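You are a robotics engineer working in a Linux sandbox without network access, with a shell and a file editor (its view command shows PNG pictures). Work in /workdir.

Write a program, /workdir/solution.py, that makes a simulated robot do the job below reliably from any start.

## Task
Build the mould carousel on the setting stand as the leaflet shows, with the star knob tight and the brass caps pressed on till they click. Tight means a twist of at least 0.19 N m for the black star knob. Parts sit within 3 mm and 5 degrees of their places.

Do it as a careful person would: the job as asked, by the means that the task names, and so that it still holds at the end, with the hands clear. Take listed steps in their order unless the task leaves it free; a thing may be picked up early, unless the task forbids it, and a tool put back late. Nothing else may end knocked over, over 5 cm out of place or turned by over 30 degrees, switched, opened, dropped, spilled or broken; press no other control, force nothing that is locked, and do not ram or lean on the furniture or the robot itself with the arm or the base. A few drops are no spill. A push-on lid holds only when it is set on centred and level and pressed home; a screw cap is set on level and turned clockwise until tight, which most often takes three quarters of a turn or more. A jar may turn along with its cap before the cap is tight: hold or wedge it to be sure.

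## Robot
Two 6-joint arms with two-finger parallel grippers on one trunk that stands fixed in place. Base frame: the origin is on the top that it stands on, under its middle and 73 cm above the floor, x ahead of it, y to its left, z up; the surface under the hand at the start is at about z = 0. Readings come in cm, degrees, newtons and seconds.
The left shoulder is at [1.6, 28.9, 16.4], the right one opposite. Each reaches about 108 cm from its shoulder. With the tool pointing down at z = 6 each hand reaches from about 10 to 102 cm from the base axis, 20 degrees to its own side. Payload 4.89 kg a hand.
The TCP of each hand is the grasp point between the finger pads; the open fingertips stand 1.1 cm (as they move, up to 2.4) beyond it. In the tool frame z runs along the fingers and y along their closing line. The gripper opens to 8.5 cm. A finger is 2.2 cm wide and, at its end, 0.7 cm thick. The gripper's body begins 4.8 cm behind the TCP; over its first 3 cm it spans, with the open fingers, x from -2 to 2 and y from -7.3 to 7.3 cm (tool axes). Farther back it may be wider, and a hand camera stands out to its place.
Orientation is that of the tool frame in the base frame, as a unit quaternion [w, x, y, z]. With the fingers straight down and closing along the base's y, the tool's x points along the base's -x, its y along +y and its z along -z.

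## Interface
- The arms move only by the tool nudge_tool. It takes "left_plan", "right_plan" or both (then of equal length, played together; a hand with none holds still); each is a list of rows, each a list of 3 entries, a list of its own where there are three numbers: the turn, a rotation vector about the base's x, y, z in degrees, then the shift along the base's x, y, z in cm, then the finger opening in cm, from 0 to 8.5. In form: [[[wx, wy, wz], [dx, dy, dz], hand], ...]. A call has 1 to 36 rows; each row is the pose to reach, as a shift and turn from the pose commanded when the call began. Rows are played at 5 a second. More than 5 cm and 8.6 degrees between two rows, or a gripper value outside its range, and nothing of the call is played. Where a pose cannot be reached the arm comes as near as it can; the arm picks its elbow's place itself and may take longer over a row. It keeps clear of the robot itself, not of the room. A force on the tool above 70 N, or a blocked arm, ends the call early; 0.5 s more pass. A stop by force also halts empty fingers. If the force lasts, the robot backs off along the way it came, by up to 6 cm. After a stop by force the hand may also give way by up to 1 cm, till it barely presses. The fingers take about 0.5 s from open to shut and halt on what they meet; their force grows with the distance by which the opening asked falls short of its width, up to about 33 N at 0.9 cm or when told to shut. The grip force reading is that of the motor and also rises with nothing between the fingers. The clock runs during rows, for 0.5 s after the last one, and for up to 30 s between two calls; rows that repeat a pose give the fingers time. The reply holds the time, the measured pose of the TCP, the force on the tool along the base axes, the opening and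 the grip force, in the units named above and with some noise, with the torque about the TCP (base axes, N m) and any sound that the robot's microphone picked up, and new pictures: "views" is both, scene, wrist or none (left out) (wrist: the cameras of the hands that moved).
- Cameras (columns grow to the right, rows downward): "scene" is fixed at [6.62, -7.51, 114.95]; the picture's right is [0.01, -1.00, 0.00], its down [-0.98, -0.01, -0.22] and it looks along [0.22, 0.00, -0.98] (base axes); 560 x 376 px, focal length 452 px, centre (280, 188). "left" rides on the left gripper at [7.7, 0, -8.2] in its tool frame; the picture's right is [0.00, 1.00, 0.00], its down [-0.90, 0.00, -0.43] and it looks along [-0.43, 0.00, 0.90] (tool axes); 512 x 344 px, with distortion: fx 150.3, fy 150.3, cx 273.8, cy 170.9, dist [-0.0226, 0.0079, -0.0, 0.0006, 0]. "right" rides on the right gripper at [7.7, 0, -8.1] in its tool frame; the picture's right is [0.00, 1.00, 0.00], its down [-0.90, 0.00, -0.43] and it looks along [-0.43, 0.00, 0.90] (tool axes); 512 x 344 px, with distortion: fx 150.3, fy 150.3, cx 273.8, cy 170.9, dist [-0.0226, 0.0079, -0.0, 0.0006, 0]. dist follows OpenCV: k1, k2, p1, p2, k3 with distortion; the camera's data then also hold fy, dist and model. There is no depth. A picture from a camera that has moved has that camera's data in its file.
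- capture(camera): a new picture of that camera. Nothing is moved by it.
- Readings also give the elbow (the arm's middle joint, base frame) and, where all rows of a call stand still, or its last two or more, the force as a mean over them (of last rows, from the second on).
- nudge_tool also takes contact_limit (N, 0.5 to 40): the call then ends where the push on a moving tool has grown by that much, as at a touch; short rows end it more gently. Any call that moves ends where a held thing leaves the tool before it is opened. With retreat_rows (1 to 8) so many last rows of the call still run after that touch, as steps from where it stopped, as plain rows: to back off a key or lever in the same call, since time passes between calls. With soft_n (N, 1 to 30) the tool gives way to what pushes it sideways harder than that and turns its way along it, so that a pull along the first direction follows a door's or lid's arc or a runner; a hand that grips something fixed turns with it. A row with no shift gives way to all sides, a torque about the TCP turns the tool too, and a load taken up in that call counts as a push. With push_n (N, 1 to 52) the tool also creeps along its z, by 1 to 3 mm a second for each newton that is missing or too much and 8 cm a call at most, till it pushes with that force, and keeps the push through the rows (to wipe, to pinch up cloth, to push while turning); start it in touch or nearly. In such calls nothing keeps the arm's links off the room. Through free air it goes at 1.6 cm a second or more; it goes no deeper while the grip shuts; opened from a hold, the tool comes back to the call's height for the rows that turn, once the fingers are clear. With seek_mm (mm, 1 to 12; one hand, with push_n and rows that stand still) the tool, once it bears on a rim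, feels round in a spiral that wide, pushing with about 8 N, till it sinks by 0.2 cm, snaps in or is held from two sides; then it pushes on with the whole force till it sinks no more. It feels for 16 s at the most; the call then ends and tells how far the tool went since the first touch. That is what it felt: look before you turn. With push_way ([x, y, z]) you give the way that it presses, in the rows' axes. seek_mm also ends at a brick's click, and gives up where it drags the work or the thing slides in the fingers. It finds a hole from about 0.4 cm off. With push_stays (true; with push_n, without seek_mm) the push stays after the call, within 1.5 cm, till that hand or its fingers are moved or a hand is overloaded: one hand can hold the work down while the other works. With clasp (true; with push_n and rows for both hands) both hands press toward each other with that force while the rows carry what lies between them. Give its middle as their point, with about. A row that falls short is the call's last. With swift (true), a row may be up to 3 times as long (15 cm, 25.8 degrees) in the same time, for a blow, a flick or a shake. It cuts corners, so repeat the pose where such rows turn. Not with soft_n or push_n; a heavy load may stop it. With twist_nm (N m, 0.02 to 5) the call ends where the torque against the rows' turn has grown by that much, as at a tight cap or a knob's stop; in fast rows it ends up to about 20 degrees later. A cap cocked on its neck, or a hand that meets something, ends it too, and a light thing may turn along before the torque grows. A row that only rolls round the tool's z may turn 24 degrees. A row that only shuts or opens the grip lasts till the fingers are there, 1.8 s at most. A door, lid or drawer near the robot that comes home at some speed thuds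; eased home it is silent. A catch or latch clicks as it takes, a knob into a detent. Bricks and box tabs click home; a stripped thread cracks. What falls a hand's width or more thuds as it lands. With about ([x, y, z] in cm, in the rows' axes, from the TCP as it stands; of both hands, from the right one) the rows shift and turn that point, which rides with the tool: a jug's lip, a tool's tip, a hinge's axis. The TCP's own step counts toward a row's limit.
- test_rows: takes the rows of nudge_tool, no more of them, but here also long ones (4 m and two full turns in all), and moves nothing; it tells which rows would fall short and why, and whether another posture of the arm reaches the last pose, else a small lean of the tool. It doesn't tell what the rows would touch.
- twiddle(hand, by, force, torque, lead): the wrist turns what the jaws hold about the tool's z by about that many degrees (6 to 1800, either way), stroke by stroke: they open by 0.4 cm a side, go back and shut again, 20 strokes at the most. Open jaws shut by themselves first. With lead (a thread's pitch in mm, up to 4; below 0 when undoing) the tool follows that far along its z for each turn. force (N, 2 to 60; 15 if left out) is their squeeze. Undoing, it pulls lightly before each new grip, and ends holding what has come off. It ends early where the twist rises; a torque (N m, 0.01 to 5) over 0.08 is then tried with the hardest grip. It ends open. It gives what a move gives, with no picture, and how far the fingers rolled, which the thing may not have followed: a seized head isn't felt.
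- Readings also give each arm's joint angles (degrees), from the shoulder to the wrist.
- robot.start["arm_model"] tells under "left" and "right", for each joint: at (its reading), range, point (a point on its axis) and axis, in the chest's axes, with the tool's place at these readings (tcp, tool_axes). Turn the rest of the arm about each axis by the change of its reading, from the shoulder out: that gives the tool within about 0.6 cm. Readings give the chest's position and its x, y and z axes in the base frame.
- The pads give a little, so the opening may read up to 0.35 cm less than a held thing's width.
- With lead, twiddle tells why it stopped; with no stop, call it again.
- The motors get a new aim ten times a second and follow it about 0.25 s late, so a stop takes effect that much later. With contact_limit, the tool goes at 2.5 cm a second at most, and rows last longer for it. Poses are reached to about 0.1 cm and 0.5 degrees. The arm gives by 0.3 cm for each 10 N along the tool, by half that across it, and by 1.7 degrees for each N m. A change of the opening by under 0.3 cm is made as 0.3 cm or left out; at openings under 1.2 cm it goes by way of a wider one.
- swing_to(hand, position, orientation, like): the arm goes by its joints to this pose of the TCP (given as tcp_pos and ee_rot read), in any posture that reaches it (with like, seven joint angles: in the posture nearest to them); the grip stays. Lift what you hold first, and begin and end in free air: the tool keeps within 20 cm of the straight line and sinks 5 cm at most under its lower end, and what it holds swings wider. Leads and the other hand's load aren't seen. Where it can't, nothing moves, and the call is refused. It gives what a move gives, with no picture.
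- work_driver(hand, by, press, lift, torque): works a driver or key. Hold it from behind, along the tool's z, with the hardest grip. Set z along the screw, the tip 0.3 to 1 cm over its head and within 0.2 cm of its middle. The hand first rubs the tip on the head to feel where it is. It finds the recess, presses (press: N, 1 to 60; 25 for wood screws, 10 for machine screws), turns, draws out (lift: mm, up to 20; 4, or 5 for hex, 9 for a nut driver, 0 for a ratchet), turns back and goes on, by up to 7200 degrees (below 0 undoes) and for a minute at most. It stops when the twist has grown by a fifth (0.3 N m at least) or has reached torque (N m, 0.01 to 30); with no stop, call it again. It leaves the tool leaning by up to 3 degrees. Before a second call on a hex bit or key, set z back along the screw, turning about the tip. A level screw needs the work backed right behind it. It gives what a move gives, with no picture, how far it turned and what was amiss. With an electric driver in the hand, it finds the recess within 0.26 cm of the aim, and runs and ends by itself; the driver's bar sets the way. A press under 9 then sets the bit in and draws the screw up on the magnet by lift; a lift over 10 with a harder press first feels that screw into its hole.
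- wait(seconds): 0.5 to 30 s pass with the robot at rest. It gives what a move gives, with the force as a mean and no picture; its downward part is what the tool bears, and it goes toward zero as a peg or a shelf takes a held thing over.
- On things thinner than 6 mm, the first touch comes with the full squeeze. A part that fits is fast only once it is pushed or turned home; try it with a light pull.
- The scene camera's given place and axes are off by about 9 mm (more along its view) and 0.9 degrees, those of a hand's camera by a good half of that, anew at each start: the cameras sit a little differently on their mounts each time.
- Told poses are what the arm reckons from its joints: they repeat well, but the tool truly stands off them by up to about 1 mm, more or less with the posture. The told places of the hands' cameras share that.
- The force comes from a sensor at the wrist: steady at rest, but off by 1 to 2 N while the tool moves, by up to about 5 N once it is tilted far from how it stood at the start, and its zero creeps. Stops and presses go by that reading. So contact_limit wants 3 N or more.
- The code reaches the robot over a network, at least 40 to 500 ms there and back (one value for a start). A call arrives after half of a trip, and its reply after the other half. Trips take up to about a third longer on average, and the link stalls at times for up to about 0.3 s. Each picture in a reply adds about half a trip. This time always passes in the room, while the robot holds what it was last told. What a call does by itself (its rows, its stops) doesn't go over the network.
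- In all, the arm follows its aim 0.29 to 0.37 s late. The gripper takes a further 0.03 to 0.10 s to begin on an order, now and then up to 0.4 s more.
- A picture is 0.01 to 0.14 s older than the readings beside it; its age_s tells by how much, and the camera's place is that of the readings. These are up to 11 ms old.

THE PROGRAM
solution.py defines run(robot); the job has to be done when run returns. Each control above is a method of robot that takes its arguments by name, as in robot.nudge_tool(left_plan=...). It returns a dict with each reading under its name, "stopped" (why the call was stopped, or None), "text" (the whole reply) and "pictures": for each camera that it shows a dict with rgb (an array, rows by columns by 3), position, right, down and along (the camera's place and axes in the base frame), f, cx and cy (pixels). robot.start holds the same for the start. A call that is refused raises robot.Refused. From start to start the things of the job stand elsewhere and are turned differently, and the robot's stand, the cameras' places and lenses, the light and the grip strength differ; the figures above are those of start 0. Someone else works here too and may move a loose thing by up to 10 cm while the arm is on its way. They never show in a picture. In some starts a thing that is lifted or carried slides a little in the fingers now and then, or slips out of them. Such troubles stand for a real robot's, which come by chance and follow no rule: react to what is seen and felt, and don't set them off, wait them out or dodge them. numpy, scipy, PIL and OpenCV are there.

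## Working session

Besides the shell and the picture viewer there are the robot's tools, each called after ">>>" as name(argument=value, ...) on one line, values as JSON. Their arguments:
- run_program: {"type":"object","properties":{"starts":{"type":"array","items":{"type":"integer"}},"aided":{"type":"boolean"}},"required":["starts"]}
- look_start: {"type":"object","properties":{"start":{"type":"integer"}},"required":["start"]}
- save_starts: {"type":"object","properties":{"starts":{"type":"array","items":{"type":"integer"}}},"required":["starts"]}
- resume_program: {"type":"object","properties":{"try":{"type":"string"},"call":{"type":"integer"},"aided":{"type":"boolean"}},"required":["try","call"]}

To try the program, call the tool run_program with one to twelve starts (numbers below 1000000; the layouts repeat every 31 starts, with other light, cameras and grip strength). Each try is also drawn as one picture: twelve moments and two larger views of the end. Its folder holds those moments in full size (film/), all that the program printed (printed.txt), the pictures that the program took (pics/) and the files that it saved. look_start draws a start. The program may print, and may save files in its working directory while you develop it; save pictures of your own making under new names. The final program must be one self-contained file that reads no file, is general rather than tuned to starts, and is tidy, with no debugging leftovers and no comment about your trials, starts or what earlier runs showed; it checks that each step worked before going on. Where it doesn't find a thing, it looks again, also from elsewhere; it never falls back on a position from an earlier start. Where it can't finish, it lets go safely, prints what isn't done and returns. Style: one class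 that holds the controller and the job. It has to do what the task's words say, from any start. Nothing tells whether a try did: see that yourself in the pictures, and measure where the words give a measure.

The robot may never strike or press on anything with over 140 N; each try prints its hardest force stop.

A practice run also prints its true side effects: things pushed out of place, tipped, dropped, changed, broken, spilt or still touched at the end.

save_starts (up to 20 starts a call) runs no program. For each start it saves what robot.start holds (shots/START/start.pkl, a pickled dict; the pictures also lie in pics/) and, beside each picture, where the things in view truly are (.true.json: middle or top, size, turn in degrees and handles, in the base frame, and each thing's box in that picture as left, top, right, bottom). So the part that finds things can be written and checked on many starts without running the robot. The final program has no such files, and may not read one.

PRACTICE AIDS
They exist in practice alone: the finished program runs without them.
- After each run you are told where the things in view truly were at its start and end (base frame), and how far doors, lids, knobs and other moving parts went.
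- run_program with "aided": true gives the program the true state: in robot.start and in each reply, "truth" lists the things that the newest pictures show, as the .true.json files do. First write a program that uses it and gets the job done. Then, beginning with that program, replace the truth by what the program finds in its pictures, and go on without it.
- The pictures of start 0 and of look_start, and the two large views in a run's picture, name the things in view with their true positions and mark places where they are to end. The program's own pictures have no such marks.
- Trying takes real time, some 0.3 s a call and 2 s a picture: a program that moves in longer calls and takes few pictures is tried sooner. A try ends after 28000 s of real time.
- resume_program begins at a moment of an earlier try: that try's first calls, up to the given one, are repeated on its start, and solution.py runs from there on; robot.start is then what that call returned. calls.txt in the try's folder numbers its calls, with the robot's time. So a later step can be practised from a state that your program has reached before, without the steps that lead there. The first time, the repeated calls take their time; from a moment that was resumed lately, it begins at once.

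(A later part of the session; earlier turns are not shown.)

```bash
cd /workdir && ls && wc -l src/*.py && cat mkfinal.sh mk.sh && cat src/a_head.py src/b_class.py
```

```text
__pycache__
ba.py
base.py
dev1.py
dev2.py
dev3.py
dev4.py
dev5.py
dev6.py
dev7.py
dev_tail.py
ds.py
dv.py
e1.py
e2.py
e3.py
ed.py
fake.py
final_tail.py
geo.py
kin.py
lg.py
mk.sh
mkfinal.sh
old_solution.py
pics
pv.py
runs
shots
sm.py
solution.py
src
src_v1
src_v2
src_v3
src_v4
start0
t_aim.py
t_aim2.py
t_ba.py
t_ba2.py
t_cl.py
t_cl2.py
t_col.py
t_det.py
t_drop.py
t_feas.py
t_g.py
t_gap.py
t_hv.py
t_knob.py
t_lean.py
t_lie.py
t_mv.py
t_ov.py
t_pl.py
t_q.py
t_q2.py
t_r13.py
t_r13b.py
t_reg.py
t_room.py
t_self.py
t_self2.py
t_self3.py
t_shape.py
t_why.py
t_world.py
t_x.py
tmp
why.py
x1.py
x2.py
    87 src/a_head.py
    28 src/b_class.py
   132 src/c_kin.py
   292 src/d_move.py
    96 src/e_pic.py
   299 src/f_see.py
   293 src/g_world.py
   308 src/h_pick.py
   344 src/i_fit.py
  1879 total
#!/bin/bash
cat src/*.py final_tail.py | grep -v '^ *self\.note(' > ${1:-solution.py}
#!/bin/bash
cat src/*.py "$@" > solution.py
"""Builds the mould carousel on its setting stand with two arms and their wrist cameras.

Lengths are in cm, forces in N and angles in degrees (joint angles in radians).
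Positions are in the base frame unless a name says otherwise.
"""
from collections import Counter, namedtuple
from contextlib import suppress
from functools import cache
from types import SimpleNamespace

import cv2
import numpy as np
from scipy import ndimage
from scipy.optimize import least_squares
from scipy.sparse.csgraph import shortest_path
from scipy.spatial import cKDTree
from scipy.spatial.transform import Rotation

UP, RADIUS = np.array([0.0, 0.0, 1.0]), np.array([0.0, 0.0, 0.0, 1.0])
HANDS = ("left", "right")

# The arms. The left one is the mirror image of the right one.
MIRROR = {"left": np.array([1.0, -1.0, 1.0]), "right": np.ones(3)}
SHOULDER = np.array([6.0, -42.0, 16.4])
UPPER_ARM, FOREARM, WRIST_OFFSET, WRIST_LINK, TOOL_LENGTH = 42.5, 39.2, 13.4, 10.0, 24.2
JOINT_RANGE = np.radians([[-168.5, 168.5], [-85, 105], [18, 157], [-55, 265], [20, 160], [-172, 172]])
JOINT_LEVERS = np.array([20, 20, 20, 10, 10, 5])
PARKED = np.radians([0, -22, 42, 20, 90, 0])
LENS = np.array([7.7, 0.0, -8.2])
PALM = 4.8
MAST = np.array([[0, 0, 3, 5.5], [0, 0, 9, 5.5], [5, 0, 13, 4.5], [-2, 0, 16, 5], [-5, 0, 26, 5],
                 [-7, 0, 35, 5], [-9, 0, 44, 5], [-11, 0, 53, 5], [-13, 0, 62, 5], [-14, 0, 71, 6],
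                 [-13, 0, 84, 13]], float)

# Least gaps that planned poses keep, and the further gap kept on the way.
WALL_MARGIN, THING_MARGIN, ROBOT_MARGIN, ELBOW_MARGIN, FOREARM_MARGIN = 0.9, 0.15, 3.0, 1.4, 1.2
TRAVEL_MARGIN = 1.6
# The robot refuses to bring a hand near an arm's foot, base, shoulder and upper arm. The gap that it
# wants is the sum of one for that link and one for the fingers, the gripper's body or the camera.
LINK_GAPS, HAND_GAPS = np.repeat([4.7, 2.9, 0.5, 4.1], [1, 3, 3, 11]), np.repeat([0, 1.5, -2.0], [36, 2, 2])
UNSURVEYED_HEIGHT = 27.0
LEAFLET_WIDTH, LEAFLET_LENGTH, LEAFLET_SLOPE = 42.0, 31.0, 60.0

# Views that cover the table: hand, x, distance from the side wall (None: by the right arm's foot), yaw.
SURVEY_VIEWS = [("right", 22, 20, -90), ("right", 42, 18, 0), ("right", 58, 20, -30), ("right", 35, 42, 90),
                ("right", 22, 45, 170), ("left", 50, 88, 0), ("left", 30, 85, 90), ("left", 25, 60, 180),
                ("left", 45, 55, -60), ("left", 25, None, -140)]

# The parts: radius at the foot and at the top, height, radius of the bore, width between the pads,
# height of the fingertips over the foot when held, height of the foot when fitted, and colour.
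# A colour is a range of greenness and one of blueness, both as log ratios against the table's tint.
Part = namedtuple("Part", "foot top height bore width hold seat colour")
GREY, GLARE = (-0.25, -0.055, -0.17, 0.17), 240
PARTS = {
    "collar": Part(2.2, 2.14, 1.0, 1.03, 4.4, 0.15, 4.0, (-0.2, 0.05, -2.0, -0.33)),
    "plate": Part(9.33, 9.33, 0.6, 0.0, 4.0, 1.9, 5.0, GREY),
    "sleeve": Part(1.6, 1.56, 3.0, 0.98, 3.2, 1.0, 8.6, (-2.0, -0.14, -3.0, -0.2)),
    "washer": Part(1.9, 1.87, 0.8, 1.02, 3.8, 0.15, 11.6, GREY),
    "knob": Part(2.25, 2.25, 3.2, 0.0, 4.3, 1.2, 12.4, GREY),
    "ring": Part(2.6, 2.55, 0.9, 0.4, 5.2, 0.15, 5.6, (-0.4, 0.05, 0.2, 2.0)),
    "cup": Part(2.3, 1.86, 4.6, 0.38, 4.1, 2.2, 6.5, (-0.11, 0.06, -0.45, -0.12)),
    "cap": Part(1.3, 1.23, 1.4, 0.0, 2.6, 0.25, 11.1, (-0.11, 0.09, -0.7, -0.13)),
    "stand": Part(9.2, 6.5, 0.65, 0.0, 0.0, 0.0, 0.0, GREY),
}
COUNTS = {"collar": 1, "plate": 1, "sleeve": 1, "washer": 1, "knob": 1, "ring": 5, "cup": 5, "cap": 5}
# The leaflet's steps: a part and the number of its pin on the plate, or None for the spindle.
STEPS = [(kind, pin if count > 1 else None) for kind, count in COUNTS.items() for pin in range(count)]

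# How a fallen part may lie. For each tilt: the height of its foot's middle, and of the fingertips that take it.
# A part that has no tilt of 180 is the same either way up.
FALLEN = {"collar": {90: (2.2, 0.6)}, "sleeve": {90: (1.6, 0.3)}, "washer": {90: (1.9, 0.3)},
          "knob": {60: (1.1, 0.85), 90: (2.0, 0.6), 180: (3.2, 0.2)}, "ring": {90: (2.6, 1.0)},
          "cup": {95.5: (2.29, 0.8), 180: (4.6, 2.2)}, "cap": {90: (1.3, 0.15), 180: (1.4, 0.25)}}
HUB_RADIUS, HUB_HEIGHT = 2.0, 3.6
PIN_CIRCLE, PIN_RADIUS, PIN_HEIGHT = 6.6, 0.3, 7.0
INDEX_CIRCLE, INDEX_TOP = 3.5, 6.1
DISC_RADIUS, DISC_TOP, SPINDLE_RADIUS, SPINDLE_TOP, STUD_RADIUS, STUD_TOP = 4.46, 4.0, 0.9, 11.9, 0.4, 13.15
KNOB_DIP, KNOB_RIM, KNOB_UNDERSIDE, KNOB_HUB, CAP_RIM, CAP_SOCKET = 0.38, 2.98, 1.8, 1.3, 1.26, 0.39
FINGER_HALF_WIDTH, FINGER_GAP = 1.1, 0.8
CLEAR_RADIUS, HOVER = 13.5, 2.5
THREAD_PITCH, KNOB_TWIST = 0.125, 0.28
PITCHES, TURNING_PITCHES = (0, -15, 15, -30, 30, -45, 45), np.arange(-40, 71, 5)
FIFTHS = np.arange(5) * 72.0

# An outline's points lie on the top edge, the bottom edge, a mark on either face (such as a bore), or a flank.
TOP_EDGE, BOTTOM_EDGE, MARK, UNDER_MARK, FLANK = range(5)


class Setback(Exception):
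    """A step did not work; the message says what was seen or felt."""


class CarouselBuilder:
    """The controller of both arms and the job itself."""

    def __init__(self, robot):
        self.robot = robot
        self.readings = robot.start
        self.random = np.random.default_rng(0)
        self.opening = {hand: 8.5 for hand in HANDS}
        self.mount = {camera: np.zeros(6) for camera in HANDS}
        self.table_tint = {}
        self.back_wall = self.side_wall = None
        self.leaflet = self.clutter = self.stand = None
        self.unseen = self.unseen_origin = self.fixtures = None
        self.overlooked = set()
        self.spindle = {}
        self.last_seen = self.trying = None
        self.failed_poses, self.blocked_spots, self.misfits = [], [], []
        self.leeway = 0.0
        self.loose = []
        self.fitted = []
        self.held = None
        self.clicked = False
        self.twist_zero = 0.0
```

```bash
cd /workdir && cat src/h_pick.py
```

```text
    # ------------------------------------------------------------------ taking and carrying

    def load_spheres(self, hand):
        """Spheres in the tool frame that cover what the hand holds, or None."""
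        if self.held is None or self.held.hand != hand:
            return None
        part = PARTS[self.held.thing.kind]
        size = min(max(part.height / 2, 0.7), 1.2)
        rim = (part.foot - 0.7 * size) * self.heading(np.linspace(0, 360, int(4 * part.foot) + 1)[1:])
        centres = np.vstack([rim + z * UP for z in np.arange(0.6 * size, part.height + 0.1, 1.4 * size)])
        if self.held.thing.kind == "plate":
            centres = np.vstack([centres, 0.45 * rim + 0.4 * UP]
                                + [PIN_CIRCLE * self.heading(FIFTHS) + z * UP for z in (2.5, 4.5, 6.5)])
        return np.column_stack([self.held.offset + centres @ self.held.axes.T, np.full(len(centres), size)])

    def grip_point(self, kind, axes):
        """Where a part's foot lies in the tool frame when it is taken standing, with these tool axes."""
        part, lean = PARTS[kind], axes[..., 2, 0]
        along = -FINGER_HALF_WIDTH * np.clip(1.5 * lean, -0.8, 0.8)
        drop = part.hold + np.abs(lean) * (FINGER_HALF_WIDTH - np.abs(along))
        tip = np.stack([along, 0 * along, self.fingertip(part.width) + 0 * along], -1)
        onward = np.cross(axes[..., :, 1], UP) * np.sign(lean)[..., None]
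        deeper = 0.3 * min(part.height, 3) * lean[..., None] ** 2 * np.einsum("...ij,...i->...j", axes, onward)
        return tip - drop[..., None] * axes[..., 2, :] + deeper

    def turning_point(self, kind, tilts, pitches):
        """Where a fallen part's foot lies in the tool frame, for fingers that clear the table at both tilts."""
        angles = np.radians(np.stack(pitches, -1))
        ups = np.stack([np.sin(angles), -np.cos(angles)], -1)
        heights = (ups[..., 1] * self.fingertip(PARTS[kind].width) - FINGER_HALF_WIDTH * np.abs(ups[..., 0])
                   + [np.subtract(*self.posture(kind, tilt)) for tilt in tilts])
        return np.insert(np.linalg.solve(ups, heights[..., None])[..., 0], 1, 0.0, axis=-1)

    @staticmethod
    def rise(kind):
        """How far over its grip the hand looks at a part."""
        return (PIN_HEIGHT if kind == "plate" else PARTS[kind].height) - PARTS[kind].hold + 3.5

    def rate(self, hand, tcp, axes, opening, shifts, ignore):
        """The cost of rows of poses from which the hand has to get to all these shifts; inf where it can't."""
        joints = self.joints_for(hand, tcp, axes)
        spare = np.where(np.isfinite(joints).all(1), 1.2, -1.0)
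        for shift in shifts:
            free = spare > 0
            shifted = self.joints_for(hand, (tcp + shift)[free], axes[free])
            spare[free] = np.minimum(spare[free], self.clearance(hand, shifted, opening, ignore))
        stretch = np.maximum(0.6 - joints[:, 2], 0)
        return np.where(spare > 0, 3 * (1.2 - spare) + 0.3 * np.abs(joints[:, 5]) + 4 * stretch, np.inf)

    def failure_cost(self, tcp, axes):
        """The cost of rows of poses for the setbacks that the hand has had there; two rule a pose out."""
        count = sum((np.linalg.norm(tcp - failed_tcp, axis=1) < 3) & (np.abs(axes - failed_axes).max((1, 2)) < 0.5)
                    for failed_tcp, failed_axes in self.failed_poses)
        return np.array([0, 9, np.inf])[np.minimum(count, 2)]

    def standing_grips(self, thing, pitches, period):
        """Rows of ways to take a standing part.

        Each has the tool's axes, the part's foot in the base frame and in the tool frame, the part's yaw,
        a cost, and the part's tilt and the tool's pitch at which the part is put down.
        """
        period = {"plate": 36, "knob": 60}.get(thing.kind, period)
        turns, pitches = (v.ravel() for v in np.meshgrid(np.arange(0, 360, period), pitches))
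        axes = self.tool(thing.yaw + turns + 30 * (thing.kind == "knob"), pitches)
        return axes, thing.place, self.grip_point(thing.kind, axes), thing.yaw, np.abs(pitches) / 12, 0, pitches

    def turning_grips(self, thing, period):
        """Ways to take a fallen part so that a change of pitch stands it up, or lays it down if it is upside down."""
        kind, tilt, middling = thing.kind, thing.tilt, TURNING_PITCHES.mean()
        period = {"knob": 60}.get(kind, period) if tilt == 180 else 180
        turns, pitches = (v.ravel() for v in np.meshgrid(np.arange(0, 360, period), TURNING_PITCHES))
        goal = sorted(FALLEN[kind])[-2] if tilt == 180 else 0
        backward = pitches > middling if tilt == 180 or 180 not in FALLEN[kind] else turns == 0
        yaws = thing.yaw + turns + np.where(backward, 0, 180)
        after = pitches + np.where(backward, goal - tilt, tilt - goal)
        turnable = np.abs(after - middling) <= np.ptp(TURNING_PITCHES) / 2
        return (self.tool(thing.yaw + turns + 30 * (period == 60), pitches),
                self.foot_for(kind, self.middle(thing), yaws, tilt),
                self.turning_point(kind, (tilt, goal), (pitches, after)), yaws,
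                np.abs(pitches + after - 2 * middling) / 24 + 6 * ~turnable,
                np.where(turnable, goal, tilt), np.where(turnable, after, pitches))

    def endwise_grips(self, thing):
        """Ways to take a lying part by its two ends, which serve only to move it."""
        height = PARTS[thing.kind].height
        turns, pitches = (v.ravel() for v in np.meshgrid([90, 270], TURNING_PITCHES))
        axes = self.tool(thing.yaw + turns, pitches)
        offsets = (self.fingertip(height) - 0.9) * UP - height / 2 * self.frame(thing.yaw, thing.tilt)[:, 2] @ axes
        return axes, thing.place, offsets, thing.yaw, 9 + np.abs(pitches) / 24, thing.tilt, pitches

    def grips(self, thing, leaning):
        """Sets of ways to take a part, the usual ones first; there are none under the plate."""
        part = PARTS[thing.kind]
        if self.overhung(thing):
            return
        if not thing.tilt:
            yield self.standing_grips(thing, PITCHES if leaning else [0], 15)
            if leaning:
                yield self.standing_grips(thing, TURNING_PITCHES, 2.5)
        else:
            yield self.turning_grips(thing, 15)
            if thing.tilt == 180:
                yield self.turning_grips(thing, 2.5)
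            elif abs(part.height - part.width) < 0.6:
                yield self.endwise_grips(thing)

    def best_grip(self, hand, thing, leaning, liked=None):
        """The best way for this hand to take a part; its cost is inf if there is none."""
        opening = PARTS[thing.kind].width + 2 * FINGER_GAP
        shifts = np.linspace(0.2 * UP, self.rise(thing.kind) * UP, 4)
        for axes, feet, offsets, yaws, costs, tilts, pitches in self.grips(thing, leaning):
            tcp = feet - np.einsum("nij,nj->ni", axes, offsets)
            costs = costs + self.failure_cost(tcp, axes) + self.rate(hand, tcp, axes, opening, shifts, [thing])
            if liked is not None:
                costs -= 1.5 * (np.abs(axes - liked).max((1, 2)) < 0.1)
            best = costs.argmin()
            if np.isfinite(costs[best]):
                yaw, tilt, pitch = (v[best] for v in np.broadcast_arrays(yaws, tilts, pitches))
                return SimpleNamespace(cost=costs[best], tcp=tcp[best], axes=axes[best], offset=offsets[best],
                                       yaw=yaw, tilt=tilt, pitch=pitch)
        return SimpleNamespace(cost=np.inf)

    def take(self, hand, thing, leaning):
        """Looks at a part from close above, takes it and lifts it."""
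        kind, width, lift, liked = thing.kind, PARTS[thing.kind].width, self.rise(thing.kind) * UP, None
        for _ in range(4):
            grip = self.best_grip(hand, thing, leaning, liked)
            if np.isinf(grip.cost):
                raise Setback(f"no room to take the {kind}")
            tcp, axes = self.pose(hand)
            over_it = np.linalg.norm(grip.tcp + lift - tcp) < 1.2 and np.abs(grip.axes - axes).max() < 0.1
            if over_it and liked is not None:
                break
            self.opening[hand] = width + 2 * FINGER_GAP
            self.last_seen, self.trying = thing.place, (grip.tcp, grip.axes)
            self.travel(hand, grip.tcp + lift, grip.axes)
            if not any(thing is shown for shown in self.notice(self.take_picture(hand))) or thing.doubtful:
                self.doubt(thing)
                raise Setback(f"the {kind} is not where it was seen")
            if leaning and self.leeway and np.linalg.norm(thing.place - self.last_seen) < 0.3:
                break
            liked = grip.axes
        else:
            self.doubt(thing)
            raise Setback(f"the {kind} does not keep its place")
        self.go(hand, grip.tcp + lift, grip.axes, 0.1)
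        if self.lower(hand, self.pose(hand)[0][2] - grip.tcp[2]) and self.pose(hand)[0][2] > grip.tcp[2] + 0.2:
            self.slide(hand, lift)
            self.doubt(thing)
            raise Setback(f"the fingers met something on the way to the {kind}")
        if np.linalg.norm(self.pose(hand)[0] - grip.tcp) > 0.5:
            self.failed_poses.append(self.trying)
            raise Setback(f"the arm fell short of the {kind}")
        self.set_fingers(hand, width - 1.3)
        if not self.gripping(hand, kind):
            self.set_fingers(hand, width + 2 * FINGER_GAP)
            self.slide(hand, lift)
            self.doubt(thing)
            raise Setback(f"the fingers did not close on the {kind}")
        picture = self.take_picture(hand)
        tcp, axes = self.pose(hand)
        place = np.append((tcp + axes @ grip.offset)[:2], thing.place[2])
        swing = 4.0 if kind in ("plate", "knob") and not thing.tilt else 0.0
        place, yaw = self.fit_resting([picture], kind, place, grip.yaw, 0.25, swing, thing.tilt)
        error = axes.T @ (place - tcp) - grip.offset
        self.held = SimpleNamespace(hand=hand, thing=thing, offset=grip.offset + error * [1, 0, 1], aside=error[1],
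                                    axes=axes.T @ self.frame(yaw, thing.tilt), tilt=grip.tilt, pitch=grip.pitch,
                                    seating=None, propped=False)
        self.loose, self.trying = [other for other in self.loose if other is not thing], None
        if self.slide(hand, lift, step=2.0)["stopped"] or not self.gripping(hand, kind):
            raise Setback(f"the {kind} did not come up with the hand")

    def gripping(self, hand, kind):
        return -0.6 < self.readings[hand + "_gripper_width"] - PARTS[kind].width < 0.65

    def foot(self):
        """Where the held part's foot is."""
        tcp, axes = self.pose(self.held.hand)
        return tcp + axes @ self.held.offset

    def check_hold(self):
        """Looks how far the held part has slid down in the fingers; gives a picture of what lies beyond it."""
        hand, kind = self.held.hand, self.held.thing.kind
        if not self.gripping(hand, kind):
            raise Setback(f"the {kind} has left the fingers")
        picture, part, axes = self.take_picture(hand), PARTS[kind], self.pose(hand)[1]
        place = self.foot() + self.held.aside * axes[:, 1]
        found = self.fit([picture], kind, place - 0.5 * UP, axes @ self.held.axes, [[0, 0, 0.8, 0, 0, 0]])[0]
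        self.note("slip", kind, (place - found)[2], self.held.offset.copy(), self.held.aside)
        if (place - found)[2] > 0.12:
            self.held.offset += axes.T @ (found - place)
        rim = found + (part.foot + 0.15) * self.heading(np.arange(0, 360, 20.0))
        picture.clear &= ~self.covered(picture, np.vstack([rim, rim + part.height * UP]))
        return picture

    def let_go(self, lift):
        """Opens the fingers and rises; gives the part, at the place where it was left."""
        hand, thing = self.held.hand, self.held.thing
        thing.place, thing.yaw = self.foot(), self.yaw_of(self.pose(hand)[1] @ self.held.axes)
        self.held = None
        self.set_fingers(hand, PARTS[thing.kind].width + 1.2)
        self.slide(hand, lift * UP, step=2.5)
        return thing

    def free_spots(self, kind, near):
        """Places on the table with room round them for a part and a hand, the nearest and roomiest first."""
        xs, ys = np.arange(14, self.back_wall - 10, 3.0), np.arange(self.side_wall + 12, 50, 3.0)
        spots = np.stack(np.broadcast_arrays(xs[:, None], ys, 0.0), -1).reshape(-1, 3)
        room = np.minimum(self.things_distance(spots + 0.3 * UP), self.room_distance(spots) - 4) - PARTS[kind].foot
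        headroom = np.minimum(self.things_distance(spots + 12 * UP), self.room_distance(spots + 12 * UP))
        free = (room > 0.5) & (np.linalg.norm(spots - self.stand.place, axis=1) > CLEAR_RADIUS + 3)
        cost = (np.linalg.norm(spots - near, axis=1) - 6 * np.minimum(room, 5) - 5 * np.minimum(headroom, 11)
                + 60 * (room < 1.5))
        for blocked in self.blocked_spots:
            cost += 90 * (np.hypot(*(spots - blocked).T[:2]) < PARTS[kind].foot + 6)
        return spots[free][np.argsort(cost[free])]

    def best_landing(self, taker):
        """TCP and tool axes that put the held part on a free spot, if possible one where this hand can take it well."""
        hand, kind, tilt = self.held.hand, self.held.thing.kind, self.held.tilt
        axes, landings = self.tool(np.arange(0, 360, 20.0), self.held.pitch), []
        for spot in self.free_spots(kind, self.foot() * [1, 1, 0])[:150]:
            place = spot + self.posture(kind, tilt)[0] * UP
            tcp = place - axes @ self.held.offset
            cost = self.rate(hand, tcp, axes, PARTS[kind].width + 1.2, (0.5 * UP, self.rise(kind) * UP), ())
            best = cost.argmin()
            if np.isfinite(cost[best]):
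                there = SimpleNamespace(kind=kind, place=place, tilt=tilt, yaw=self.yaw_of(axes[best] @ self.held.axes))
                retaking = min(self.best_grip(taker, there, False).cost, 20)
                if cost[best] < 4 and retaking < 2:
                    return tcp[best], axes[best]
                landings.append((cost[best] + retaking, tcp[best], axes[best]))
        if not landings:
            raise Setback(f"no free spot for the {kind}")
        return min(landings, key=lambda landing: landing[0])[1:]

    def set_aside(self, taker):
        """Puts the held part on the table, as upright as the grip allows, where this hand can take it well."""
        hand, kind, tilt = self.held.hand, self.held.thing.kind, self.held.tilt
        lift, rest = self.rise(kind), self.posture(kind, tilt)[0]
        tcp, axes = self.best_landing(taker)
        self.travel(hand, tcp + lift * UP, axes)
        self.lower(hand, self.foot()[2] - rest + 0.1)
        if not self.gripping(hand, kind):
            raise Setback(f"the {kind} has left the fingers")
        propped = self.foot()[2] > rest + 0.7
        if propped and not self.held.propped:
            self.held.propped = True
            self.blocked_spots.append(self.foot())
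            self.slide(hand, lift * UP)
            raise Setback(f"something stands where the {kind} was to be put down")
        thing = self.let_go(lift)
        thing.place[2], thing.distance, thing.doubtful, thing.tilt = rest, np.inf, propped or bool(thing.tilt), tilt
        self.loose.append(thing)

    def huddle(self, thing):
        """A loose part and those that all but touch it."""
        return [other for other in self.loose if np.linalg.norm(self.middle(other) - self.middle(thing))
                < self.extent(thing)[0] + self.extent(other)[0] + 1.5]

    def best_shove(self, hand, thing):
        """The best way for this hand's shut fingers to push a part to a place with more room."""
        middle, radius, touching = self.middle(thing), self.extent(thing)[0], self.huddle(thing)
        yaws, pitches, turns, lengths = (v.ravel() for v in np.meshgrid(
            np.arange(0, 360, 15), (-40, -20, 0, 20, 40, 55, 65, 72), (0, 70, 90, 110, 180, 250, 270, 290), (5, 9)))
        axes, ways = self.tool(yaws, pitches), self.heading(yaws + turns)
        along, lean = axes[:, :, 2], np.abs(axes[:, 2, :1])
        tips = middle - (radius + 1.7) * ways + 0.8 * along * [1, 1, 0] + (0.25 + FINGER_HALF_WIDTH * lean) * UP
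        tcp, sweep, back = tips - self.fingertip(0) * along, (lengths[:, None] + 1) * ways, -7 * along
        track = middle + 0.4 * UP + np.linspace(0 * ways, lengths[:, None] * ways, 6)
        gaps = np.minimum(self.things_distance(track, touching), self.room_distance(track))
        ends = track[[0, -1]] * [1, 1, 0]
        before, room = np.min([*(self.things_distance(ends + z * UP, touching) for z in (0.4, 5.3, 12)),
                               self.room_distance(ends) - 4,
                               *(np.hypot(*(ends - SHOULDER * side).T[:2]).T - 18 for side in MIRROR.values())], 0)
        cost = (2 * np.maximum(8 - room, 0) + np.abs(pitches) / 40 + 1.5 * (turns % 180 == 0) + 0.2 * lengths
                + self.failure_cost(tcp, axes))
        cost[(gaps.min(0) < min(gaps[0, 0], PARTS[thing.kind].foot) - 0.4) | (room < before + 1)] = np.inf
        coming = [share * back for share in (0, 0.33, 0.67, 1)]
        going = [share * sweep + out * back for share in (0.33, 0.67, 1) for out in (0, 0.5, 1)]
        for shifts, ignore in ((coming, ()), (going, touching)):
            left = np.isfinite(cost)
            cost[left] += self.rate(hand, tcp[left], axes[left], 0.0, [shift[left] for shift in shifts], ignore) / 2
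        best = cost.argmin()
        return SimpleNamespace(cost=cost[best], hand=hand, thing=thing, tcp=tcp[best], axes=axes[best],
                               sweep=sweep[best], back=back[best])

    def shove(self, thing):
        """Pushes a part out of a place where it cannot be taken, and looks where it has got to."""
        huddle = [one for one in self.huddle(thing) if one.kind != "plate" or one is thing]
        plan = min((self.best_shove(hand, one) for one in huddle for hand in HANDS),
                   key=lambda one: one.cost + 6 * (one.thing is not thing))
        self.note("shove", thing.kind, self.middle(thing), plan.cost, plan.hand, self.middle(plan.thing), plan.sweep, plan.back)
        self.last_seen = thing.place
        if np.isinf(plan.cost):
            thing.votes -= 4
            raise Setback(f"no room to take the {thing.kind}")
        self.failed_poses.append((plan.tcp, plan.axes))
        self.opening[plan.hand] = 0.0
        self.travel(plan.hand, plan.tcp + plan.back, plan.axes)
        self.go(plan.hand, plan.tcp + plan.back, plan.axes, 0.1)
        if not self.slide(plan.hand, -plan.back, step=0.4, contact_limit=6)["stopped"]:
            self.slide(plan.hand, plan.sweep, step=0.3, contact_limit=10)
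        self.slide(plan.hand, plan.back - 0.05 * plan.sweep, step=1.5)
        self.loose = [other for other in self.loose if not any(other is one for one in huddle)]
        self.opening[plan.hand] = 8.5
        self.search(thing.kind, self.middle(thing) + plan.sweep)
```

```bash
cd /workdir && cat src/c_kin.py src/d_move.py
```

```text
    # ------------------------------------------------------------------ geometry

    @staticmethod
    def turn(rotation_vector):
        return Rotation.from_rotvec(rotation_vector, degrees=True).as_matrix()

    @staticmethod
    def turn_between(before, after):
        return Rotation.from_matrix(after @ before.T).as_rotvec(degrees=True)

    @staticmethod
    def heading(degrees):
        """Level unit vectors in these directions."""
        angle = np.radians(degrees)
        return np.stack([np.cos(angle), np.sin(angle), 0 * angle], -1)

    @staticmethod
    def frame(yaw, tilt=0.0):
        """Axes that are tilted about y and then turned about the vertical."""
        return Rotation.from_euler("ZY", np.stack(np.broadcast_arrays(yaw, tilt), -1), degrees=True).as_matrix()

    @staticmethod
    def yaw_of(axes):
        return np.degrees(np.arctan2(-axes[0, 1], axes[1, 1]))

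    @classmethod
    def tool(cls, yaw, pitch=0.0):
        """Tool axes: fingers down, the camera looking toward yaw, leant about the closing line."""
        return cls.frame(yaw, pitch) * [-1, 1, -1]

    @staticmethod
    def posture(kind, tilt):
        """The heights of a part's foot, and of the fingertips that take it, when it rests at this tilt."""
        return FALLEN[kind][tilt] if tilt else (0.0, PARTS[kind].hold)

    @classmethod
    def middle(cls, thing):
        """The spot under the middle of a thing, on what it rests on."""
        return thing.place - cls.foot_for(thing.kind, 0.0, thing.yaw, thing.tilt)

    @classmethod
    def foot_for(cls, kind, spot, yaw, tilt):
        """Where the foot of a part is that rests at this yaw and tilt with its middle over spot."""
        lever = PARTS[kind].height / 2 * cls.frame(yaw, tilt)[..., 2] * [1, 1, 0]
        return spot + cls.posture(kind, tilt)[0] * UP - lever

    @staticmethod
    def extent(thing):
        """Radius and height of an upright cylinder round a thing's middle that covers it."""
        part = PARTS[thing.kind]
        if 0 < thing.tilt < 180:
            return np.hypot(part.foot, part.height / 2) - 0.2, 2 * part.foot
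        return part.foot, part.height

    @staticmethod
    def fingertip(opening):
        """How far the fingertips stand beyond the TCP at this opening."""
        return np.sqrt(5.75 ** 2 - (opening / 2 - 0.55) ** 2) - 3.3

    @staticmethod
    def arm_shape(hand, joints):
        """TCP, tool axes and covering spheres (x, y, z, r) of an arm for rows of joint angles."""
        pan, lift, elbow_bend, pitch, yaw, roll = np.atleast_2d(joints).T[..., None]
        ahead = np.hstack([np.cos(pan), np.sin(pan), 0 * pan])
        inward = np.cross(UP, ahead)

        def leaning(angle):
            return np.sin(angle) * ahead + np.cos(angle) * UP

        shoulder = SHOULDER + 0 * ahead
        elbow = shoulder + UPPER_ARM * leaning(lift)
        wrist = elbow + FOREARM * leaning(lift + elbow_bend)
        droop = lift + elbow_bend - pitch
        link = leaning(droop + np.pi / 2)
        z = np.cos(yaw) * inward - np.sin(yaw) * leaning(droop)
        x = -np.cos(roll) * link - np.sin(roll) * np.cross(z, link)
        knee = wrist + WRIST_OFFSET * inward
        head = knee + WRIST_LINK * link
        capsules = [(shoulder - 11.4 * UP, shoulder, 6.3, 1),
                    (shoulder - 7 * UP, shoulder + 2 * UP, 6.2, 3),
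                    (shoulder + 7 * inward, shoulder + 15.8 * inward, 6.2, 3),
                    (shoulder + 13.8 * inward, elbow + 13.8 * inward, 5.3, 11),
                    (elbow + 2.7 * inward, elbow + 14.7 * inward, 5.8, 3),
                    (elbow + 0.7 * inward, wrist + 0.7 * inward, 4.3, 11),
                    (wrist + 1.3 * inward + leaning(lift + elbow_bend), wrist, 7.0, 1),
                    (knee - 1.2 * link, knee, 5.2, 1),
                    (wrist - 1.3 * inward, wrist + 12.7 * inward, 4.4, 4),
                    (knee - link, head + link, 4.4, 4),
                    (head - 2 * z, head + 11 * z, 4.4, 5)]
        centres = np.concatenate([a[:, None] + np.linspace(0, 1, n)[:, None] * (b - a)[:, None]
                                  for a, b, _, n in capsules], 1) * MIRROR[hand]
        radii = np.concatenate([[r] * n for _, _, r, n in capsules])
        spheres = np.dstack([centres, np.broadcast_to(radii, centres.shape[:2])])
        tcp, x, z = (v * MIRROR[hand] for v in (head + TOOL_LENGTH * z, x, z))
        return tcp, np.stack([x, np.cross(z, x), z], 2), spheres

    @staticmethod
    def joints_for(hand, tcp, axes):
        """Joint angles for rows of poses; a row is NaN where the pose is out of reach."""
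        x, z = (np.reshape(axes, (-1, 3, 3))[:, :, k] * MIRROR[hand] for k in (0, 2))
        head = np.atleast_2d(tcp) * MIRROR[hand] - TOOL_LENGTH * z - SHOULDER

        def dot(a, b):
            return (a * b).sum(1)

        with np.errstate(invalid="ignore"):
            pan = np.arctan2(head[:, 1], head[:, 0]) - np.arcsin(WRIST_OFFSET / np.hypot(*head.T[:2]))
            ahead = np.stack([np.cos(pan), np.sin(pan), 0 * pan], 1)
            yaw = np.arccos(dot(z, np.cross(UP, ahead)))
            droop = np.arctan2(-dot(z, ahead), -z[:, 2])
            link = np.cos(droop)[:, None] * ahead - np.sin(droop)[:, None] * UP
            out, high = dot(head - WRIST_LINK * link, ahead), (head - WRIST_LINK * link)[:, 2]
            bend = np.arccos((out ** 2 + high ** 2 - UPPER_ARM ** 2 - FOREARM ** 2)
                             / (2 * UPPER_ARM * FOREARM))
            lift = np.arctan2(out, high) - np.arctan2(FOREARM * np.sin(bend),
                                                      UPPER_ARM + FOREARM * np.cos(bend))
            roll = np.arctan2(-dot(x, np.cross(z, link)), -dot(x, link))
        joints = np.stack([pan, lift, bend, lift + bend - droop, yaw, roll], 1)
        joints[~((joints > JOINT_RANGE[:, 0]) & (joints < JOINT_RANGE[:, 1])).all(1)] = np.nan
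        return joints

    @classmethod
    def hand_spheres(cls, opening):
        """Spheres (x, y, z, r) in the tool frame that cover the gripper and its camera."""
        tip, half = cls.fingertip(opening), opening / 2
        side = [(x, half + 0.38, tip - h, 0.45) for x in (-0.7, 0, 0.7) for h in (0.4, 1.1, 1.8)]
        side += [(x, half + y, tip - h, r) for x in (-0.55, 0.55)
                 for y, h, r in ((0.7, 2.7, 0.85), (1.1, 3.8, 1.0), (2.2, 5.1, 1.1))]
        side += [(0, 5.6, -6.6, 1.7), (0, 5.6, -8.8, 1.7), (0, half / 2 + 1.2, -6.2, 2.0)]
        middle = [(0, 0, -6.8, 2.0), (0, 0, -10.2, 4.0), (8.2, 0, -9.3, 3.1), (5, 0, -12.5, 2.3)]
        return np.vstack([side, np.array(side) * [1, -1, 1, 1], middle])

    # ------------------------------------------------------------------ keeping clear

    def room_distance(self, points):
        """Distance of points to the walls and the leaflet."""
        distance = np.minimum(self.back_wall - points[..., 0], points[..., 1] - self.side_wall)
        if self.leaflet is None:
            return distance
        local = (points - self.leaflet.place) @ self.turn(self.leaflet.yaw * UP)
        slope = np.radians(LEAFLET_SLOPE)
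        before = local[..., 2] * np.cos(slope) - local[..., 0] * np.sin(slope)
        above = local[..., 2] - LEAFLET_LENGTH * np.sin(slope)
        beside = np.abs(local[..., 1]) - LEAFLET_WIDTH / 2
        return np.minimum(distance, self.distance_outside(np.maximum(before, above), beside) + 0.3)

    @staticmethod
    def distance_outside(*beyond):
        """Distance to a body, from how far points lie beyond its bounds in ways that stand square to each other."""
        beyond = np.stack(beyond, -1)
        return np.linalg.norm(np.maximum(beyond, 0), axis=-1) + np.minimum(beyond.max(-1), 0)

    def foot_distance(self, points):
        """Distance of points to the stand's square foot."""
        x, y, z = np.moveaxis((points - self.stand.place) @ self.frame(self.stand.yaw), -1, 0)
        half = PARTS["stand"].top
        return self.distance_outside(np.abs(x) - half, np.abs(y) - half, z - PARTS["stand"].height)

    def things_distance(self, points, ignore=()):
        """Distance of points to what stands on the table; before the survey, to all it might be."""
        if self.clutter is None:
            return points[..., 2] - UNSURVEYED_HEIGHT
        distance = np.minimum(self.clutter.query(points, distance_upper_bound=14)[0], 14)
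        distance = np.minimum(distance - 0.7 - 0.1 * np.clip(points[..., 2], 0, 13), self.foot_distance(points))
        for post in self.posts(ignore):
            distance = np.minimum(distance, self.post_distance(points, *post))
        return distance

    def post_distance(self, points, x, y, radius, bottom, top):
        return self.distance_outside(np.hypot(points[..., 0] - x, points[..., 1] - y) - radius,
                                     np.maximum(points[..., 2] - top, bottom - points[..., 2]))

    def clearance(self, hand, joints, opening, ignore=(), load=None, other=PARKED, floor=-9.0):
        """Room to spare, beyond the least margins, for rows of joint angles (-99: out of reach).

        The fingers and their load have to stay over floor, the bulkier links over the table.
        """
        joints = np.atleast_2d(joints)
        if len(joints) > 100:
            return np.concatenate([self.clearance(hand, some, opening, ignore, load, other, floor)
                                   for some in np.array_split(joints, len(joints) // 50)])
        result = np.full(len(joints), -99.0)
        reached = np.isfinite(joints).all(1)
        if not reached.any():
            return result
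        tcp, axes, arm = self.arm_shape(hand, joints[reached])

        def placed(spheres, origin, frame):
            centres = origin[:, None] + np.einsum("nij,kj->nki", frame, spheres[:, :3])
            return np.dstack([centres, np.broadcast_to(spheres[:, 3], centres.shape[:2])])

        def apart(a, b):
            between = np.sqrt(sum((a[:, :, None, k] - b[:, None, :, k]) ** 2 for k in range(3)))
            return (between - a[:, :, None, 3] - b[:, None, :, 3]).min((1, 2))

        shape = self.hand_spheres(opening)
        gripper = placed(shape if load is None else np.vstack([shape, load]), tcp, axes)
        other_tcp, other_axes, other_arm = self.arm_shape(self.other(hand), other)
        neighbour = np.hstack([other_arm, placed(self.hand_spheres(8.5), other_tcp, other_axes)])
        moving, outer, front = (np.hstack([arm[:, first:], gripper]) for first in (4, 18, 28))
        solid = gripper[:, :len(shape)]
        bulky = np.hstack([arm[:, 21:], solid[:, shape[:, 3] > 1]])
        guarded = np.hstack([arm[:, 38:], solid + HAND_GAPS[:, None] * RADIUS])
        result[reached] = np.min([
            (self.room_distance(moving[..., :3]) - moving[..., 3]).min(1) - WALL_MARGIN,
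            (self.things_distance(outer[..., :3], ignore) - outer[..., 3]).min(1) - THING_MARGIN,
            (bulky[..., 2] - bulky[..., 3]).min(1) - THING_MARGIN,
            (gripper[..., 2] - gripper[..., 3]).min(1) - floor,
            apart(moving, neighbour) - ROBOT_MARGIN + self.leeway,
            apart(front, MAST[None]) - ROBOT_MARGIN + self.leeway,
            apart(arm[:, 4:28], MAST[None]) - ELBOW_MARGIN,
            *(apart(guarded, links[:, :18] + LINK_GAPS[:, None] * RADIUS) + self.leeway for links in (arm, other_arm)),
            3 * (np.hypot(*(tcp - TOOL_LENGTH * axes[:, :, 2] - SHOULDER * MIRROR[hand]).T[:2]) - WRIST_OFFSET - 0.4),
            apart(gripper, arm[:, :18]) - FOREARM_MARGIN,
            apart(solid, arm[:, 21:32]) - FOREARM_MARGIN], 0)
        return result

    def waypoints(self, hand, start, goal):
        """Joint angles that a way may lead through: over its ends, round the stand and some in between."""
        tcp, axes, _ = self.arm_shape(hand, [start, goal])
        nodes = []
        for k in (0, 1):
            spread = self.random.normal(0, 1, (40, 3)) * self.random.uniform(2, 14, (40, 1))
            spread[:, 2] = np.abs(spread[:, 2])
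            spread = np.vstack([np.outer([2, 5, 9, 14, 20, 30], UP), spread])
            nodes.append(self.joints_for(hand, tcp[k] + spread, axes[k]))
        if self.held is not None:
            round_stand = self.stand.place + CLEAR_RADIUS * self.heading(np.arange(0, 360, 30.0)) + tcp[1, 2] * UP
            nodes.append(self.joints_for(hand, round_stand, axes[1]))
        between = start + self.random.uniform(0, 1, (30, 1)) * (goal - start)
        between[:, :3] += self.random.normal(0, 0.35, (30, 3))
        between[:, 3] = between[:, 1] + between[:, 2]
        inside = ((between > JOINT_RANGE[:, 0]) & (between < JOINT_RANGE[:, 1])).all(1)
        return np.vstack([start, goal, *nodes, between[inside]])

    def route(self, hand, goal):
        """Joint waypoints of a free way to the goal, by a lazily checked roadmap; loads go round the carousel."""
        start, load = self.joints(hand), self.load_spheres(hand)

        def room(joints):
            return self.clearance(hand, joints, self.opening[hand], load=load,
                                  other=self.joints(self.other(hand)), floor=1.0)

        nodes = self.waypoints(hand, start, goal)
        spare = np.minimum(room(nodes), TRAVEL_MARGIN)
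        keep = (spare > min(spare[:2].min(), TRAVEL_MARGIN - 0.01)) | (np.arange(len(nodes)) < 2)
        nodes, spare = nodes[keep], spare[keep]
        places = self.arm_shape(hand, nodes)[0]
        lengths = np.linalg.norm(places[:, None] - places, axis=2)
        strides = lengths + 3 + np.linalg.norm((nodes[:, None] - nodes) * JOINT_LEVERS, axis=2)
        cost = strides.copy()
        if load is not None and self.plate():
            ways = np.linspace(places[:, None, :2], places[:, :2], 20) - self.stand.place[:2]
            cost += 6 * lengths * (np.linalg.norm(ways, axis=-1) < PARTS["plate"].foot + 2).mean(0)
        checked = set()
        for _ in range(400):
            before = shortest_path(cost, indices=0, return_predecessors=True)[1]
            if before[1] < 0:
                break
            way = [1]
            while way[-1]:
                way.append(before[way[-1]])
            for a, b in zip(way, way[1:]):
                if (a, b) in checked:
                    continue
                share = np.linspace(0, 1, int(strides[a, b] / 2) + 4)
                gone = lengths[a, b] * share
                need = np.minimum(np.minimum(spare[a] + 0.2 * gone, spare[b] + 0.2 * gone[::-1]),
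                                  TRAVEL_MARGIN if min(a, b) > 1 else max(spare[a], spare[b]))
                if (room(nodes[a] + share[:, None] * (nodes[b] - nodes[a])) < need - 0.25).any():
                    cost[a, b] = cost[b, a] = np.inf
                    break
                checked.add((a, b))
            else:
                return nodes[way[::-1]]
        return self.cramped_route(hand, nodes[:2], room)

    def cramped_route(self, hand, ends, room):
        """Joint waypoints of a way through a cramped place, by two random trees that grow toward each other."""
        spare = room(ends)

        def free_steps(a, b):
            steps = np.linspace(a, b, int(np.linalg.norm((b - a) * JOINT_LEVERS) / 0.6) + 2)[1:]
            away = np.linalg.norm((steps[:, None] - ends) * JOINT_LEVERS, axis=2)
            need = np.minimum((spare + 0.05 * away).min(1), 0.6) - 0.25
            for first in range(0, len(steps), 12):
                tight = np.flatnonzero(room(steps[first:first + 12]) < need[first:first + 12])
                if len(tight):
                    return steps[:first + tight[0]], False
            return steps, True

        def grow(tree, target):
            way = min(tree, key=lambda one: np.linalg.norm((one[-1] - target) * JOINT_LEVERS))
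            steps, arrived = free_steps(way[-1], target)
            if len(steps):
                tree.append(way + [steps[-1 if arrived else len(steps) // 2]])
            return arrived

        trees = [[[end]] for end in ends]
        for turn in range(3000):
            tree, other = trees[turn % 2], trees[1 - turn % 2]
            stray = self.random.normal(0, self.random.uniform(0.1, 0.8), 6) * (self.random.uniform(0, 1, 6) < 0.6)
            grow(tree, np.clip(tree[self.random.integers(len(tree))][-1] + stray, *JOINT_RANGE.T))
            if grow(other, tree[-1][-1]):
                way, short = trees[0][-1] + trees[1][-1][::-1], [ends[0]]
                while len(way) > 1:
                    way = way[next((k for k in range(len(way) - 1, 1, -1) if free_steps(way[0], way[k])[1]), 1):]
                    short.append(way[0])
                return np.array(short)
        raise Setback(f"no free way for the {hand} arm")

    # ------------------------------------------------------------------ moving

    @staticmethod
    def other(hand):
        return HANDS[1 - HANDS.index(hand)]

    def pose(self, hand):
        w, x, y, z = self.readings[hand + "_ee_rot"]
        return np.array(self.readings[hand + "_tcp_pos"]), Rotation.from_quat([x, y, z, w]).as_matrix()

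    def joints(self, hand):
        return np.radians(np.delete(self.readings[hand + "_joint angles"], 2))

    def play(self, hand, rows, **options):
        """Plays rows of (turn, shift) with the hand's present opening."""
        plan = [[[float(v) for v in turn], [float(v) for v in shift], float(self.opening[hand])]
                for turn, shift in rows]
        try:
            self.readings = self.robot.nudge_tool(**{hand + "_plan": plan}, views="none", **options)
        except self.robot.Refused as refusal:
            raise Setback(f"a move was refused: {refusal}") from refusal
        self.clicked |= self.readings.get("heard") == "snap"
        return self.readings

    def slide(self, hand, shift, turn=(0, 0, 0), step=4.0, rest=1, **options):
        """Moves straight by this shift and turn, in rows no longer than step."""
        count = int(np.ceil(max(np.linalg.norm(shift) / step, np.linalg.norm(turn) / 8, 1)))
        count = min(count, 36 - rest)
        shares = np.minimum(np.arange(1, count + rest + 1) / count, 1)
        return self.play(hand, [(np.multiply(turn, s), np.multiply(shift, s)) for s in shares], **options)

    def lower(self, hand, depth, force=5):
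        """Goes down by this depth, slowest at both ends; tells whether this force was met."""
        shares = (1 - np.cos(np.linspace(0, np.pi, int(np.clip(10 + 2.5 * depth, 6, 35))))) / 2
        rows = [((0, 0, 0), -depth * share * UP) for share in [*shares[1:], 1]]
        return bool(self.play(hand, rows, contact_limit=force)["stopped"])

    def go(self, hand, tcp, axes, within=0.25, step=4.0):
        """Moves straight to a pose near by and corrects until it is reached."""
        for _ in range(4):
            now, now_axes = self.pose(hand)
            shift, turn = tcp - now, self.turn_between(now_axes, axes)
            if np.linalg.norm(shift) < within and np.linalg.norm(turn) < 0.2 + 3 * within:
                return
            if self.slide(hand, shift, turn, step)["stopped"]:
                raise Setback(self.readings["stopped"])
        if np.linalg.norm(tcp - self.pose(hand)[0]) > 0.3:
            raise Setback(f"the {hand} hand fell short of its pose")

    def follow(self, hand, waypoints):
        """Drives along joint waypoints, more gently with a load, in as few calls as the row limits allow."""
        poses, step = [], 4.4 if self.held is None else 2.6
        for a, b in zip(waypoints, waypoints[1:]):
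            tcp, axes, _ = self.arm_shape(hand, np.linspace(a, b, 30))
            stride = np.linalg.norm(np.diff(tcp, axis=0), axis=1).max() / step
            swing = max(np.linalg.norm(self.turn_between(*pair)) for pair in zip(axes, axes[1:])) / 7.8
            count = int(29 * max(stride, swing)) + 1
            shares = np.minimum(np.arange(1, count + 2) / count, 1)
            poses += zip(*self.arm_shape(hand, a + shares[:, None] * (b - a))[:2])
        while poses:
            now, now_axes = self.pose(hand)
            rows = []
            while poses and len(rows) < 36 and (not rows or np.linalg.norm(rows[-1][0]) < 150):
                tcp, axes = poses.pop(0)
                rows.append((self.turn_between(now_axes, axes), tcp - now))
            if self.play(hand, rows)["stopped"]:
                raise Setback(self.readings["stopped"])
            now, now_axes = self.pose(hand)
            if np.linalg.norm(tcp - now) > 0.55 or np.linalg.norm(self.turn_between(now_axes, axes)) > 2:
                raise Setback(f"the {hand} arm fell short on its way")

    def parked(self, hand):
        return np.abs(self.joints(hand) - PARKED)[:5].max() < 0.05

    def park(self, hand):
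        if not self.parked(hand):
            self.follow(hand, self.route(hand, np.append(PARKED[:5], self.joints(hand)[5] / 2)))

    def travel(self, hand, tcp, axes):
        """Goes to a pose by a free way, with the other arm parked."""
        goal = self.joints_for(hand, tcp, axes)[0]
        if not np.isfinite(goal).all():
            raise Setback(f"a pose is out of the {hand} arm's reach")
        self.park(self.other(hand))
        self.follow(hand, self.route(hand, goal))

    def push(self, hand, force, **options):
        """Creeps along the fingers till the tool pushes with this force."""
        return self.play(hand, [((0, 0, 0), (0, 0, 0))] * (3 if options else 12), push_n=force, **options)

    def set_fingers(self, hand, opening):
        self.opening[hand] = float(np.clip(opening, 0, 8.5))
        self.slide(hand, (0, 0, 0))

    def go_and_look(self, hand, target, yaw, height):
        """A picture from over a spot, as near to the wanted view as the camera can get, or None."""
        yaws = yaw + np.arange(-180, 180, 20.0)
        offsets = np.vstack([np.zeros(3)] + [r * self.heading(np.arange(0, 360, 45.0)) for r in (5, 10, 17, 26)])
        yaws, offsets = np.repeat(yaws, len(offsets)), np.tile(offsets, (len(yaws), 1))
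        slope = (LENS[0] - (offsets * self.heading(yaws)).sum(1)) / (height - LENS[2])
        out_of_view = (slope < -0.33) | (slope > 0.55)
        order = np.argsort(np.linalg.norm(offsets, axis=1) + 0.15 * np.abs(yaws - yaw) + 12 * out_of_view)
        places = np.append(target[:2], height) + offsets
        for some in np.array_split(order, 12):
            joints = self.joints_for(hand, places[some], self.tool(yaws[some]))
            free = some[self.clearance(hand, joints, self.opening[hand]) > 1]
            if len(free):
                with suppress(Setback):
                    self.travel(hand, places[free[0]], self.tool(yaws[free[0]]))
                    return self.take_picture(hand)
                break
        return None
```

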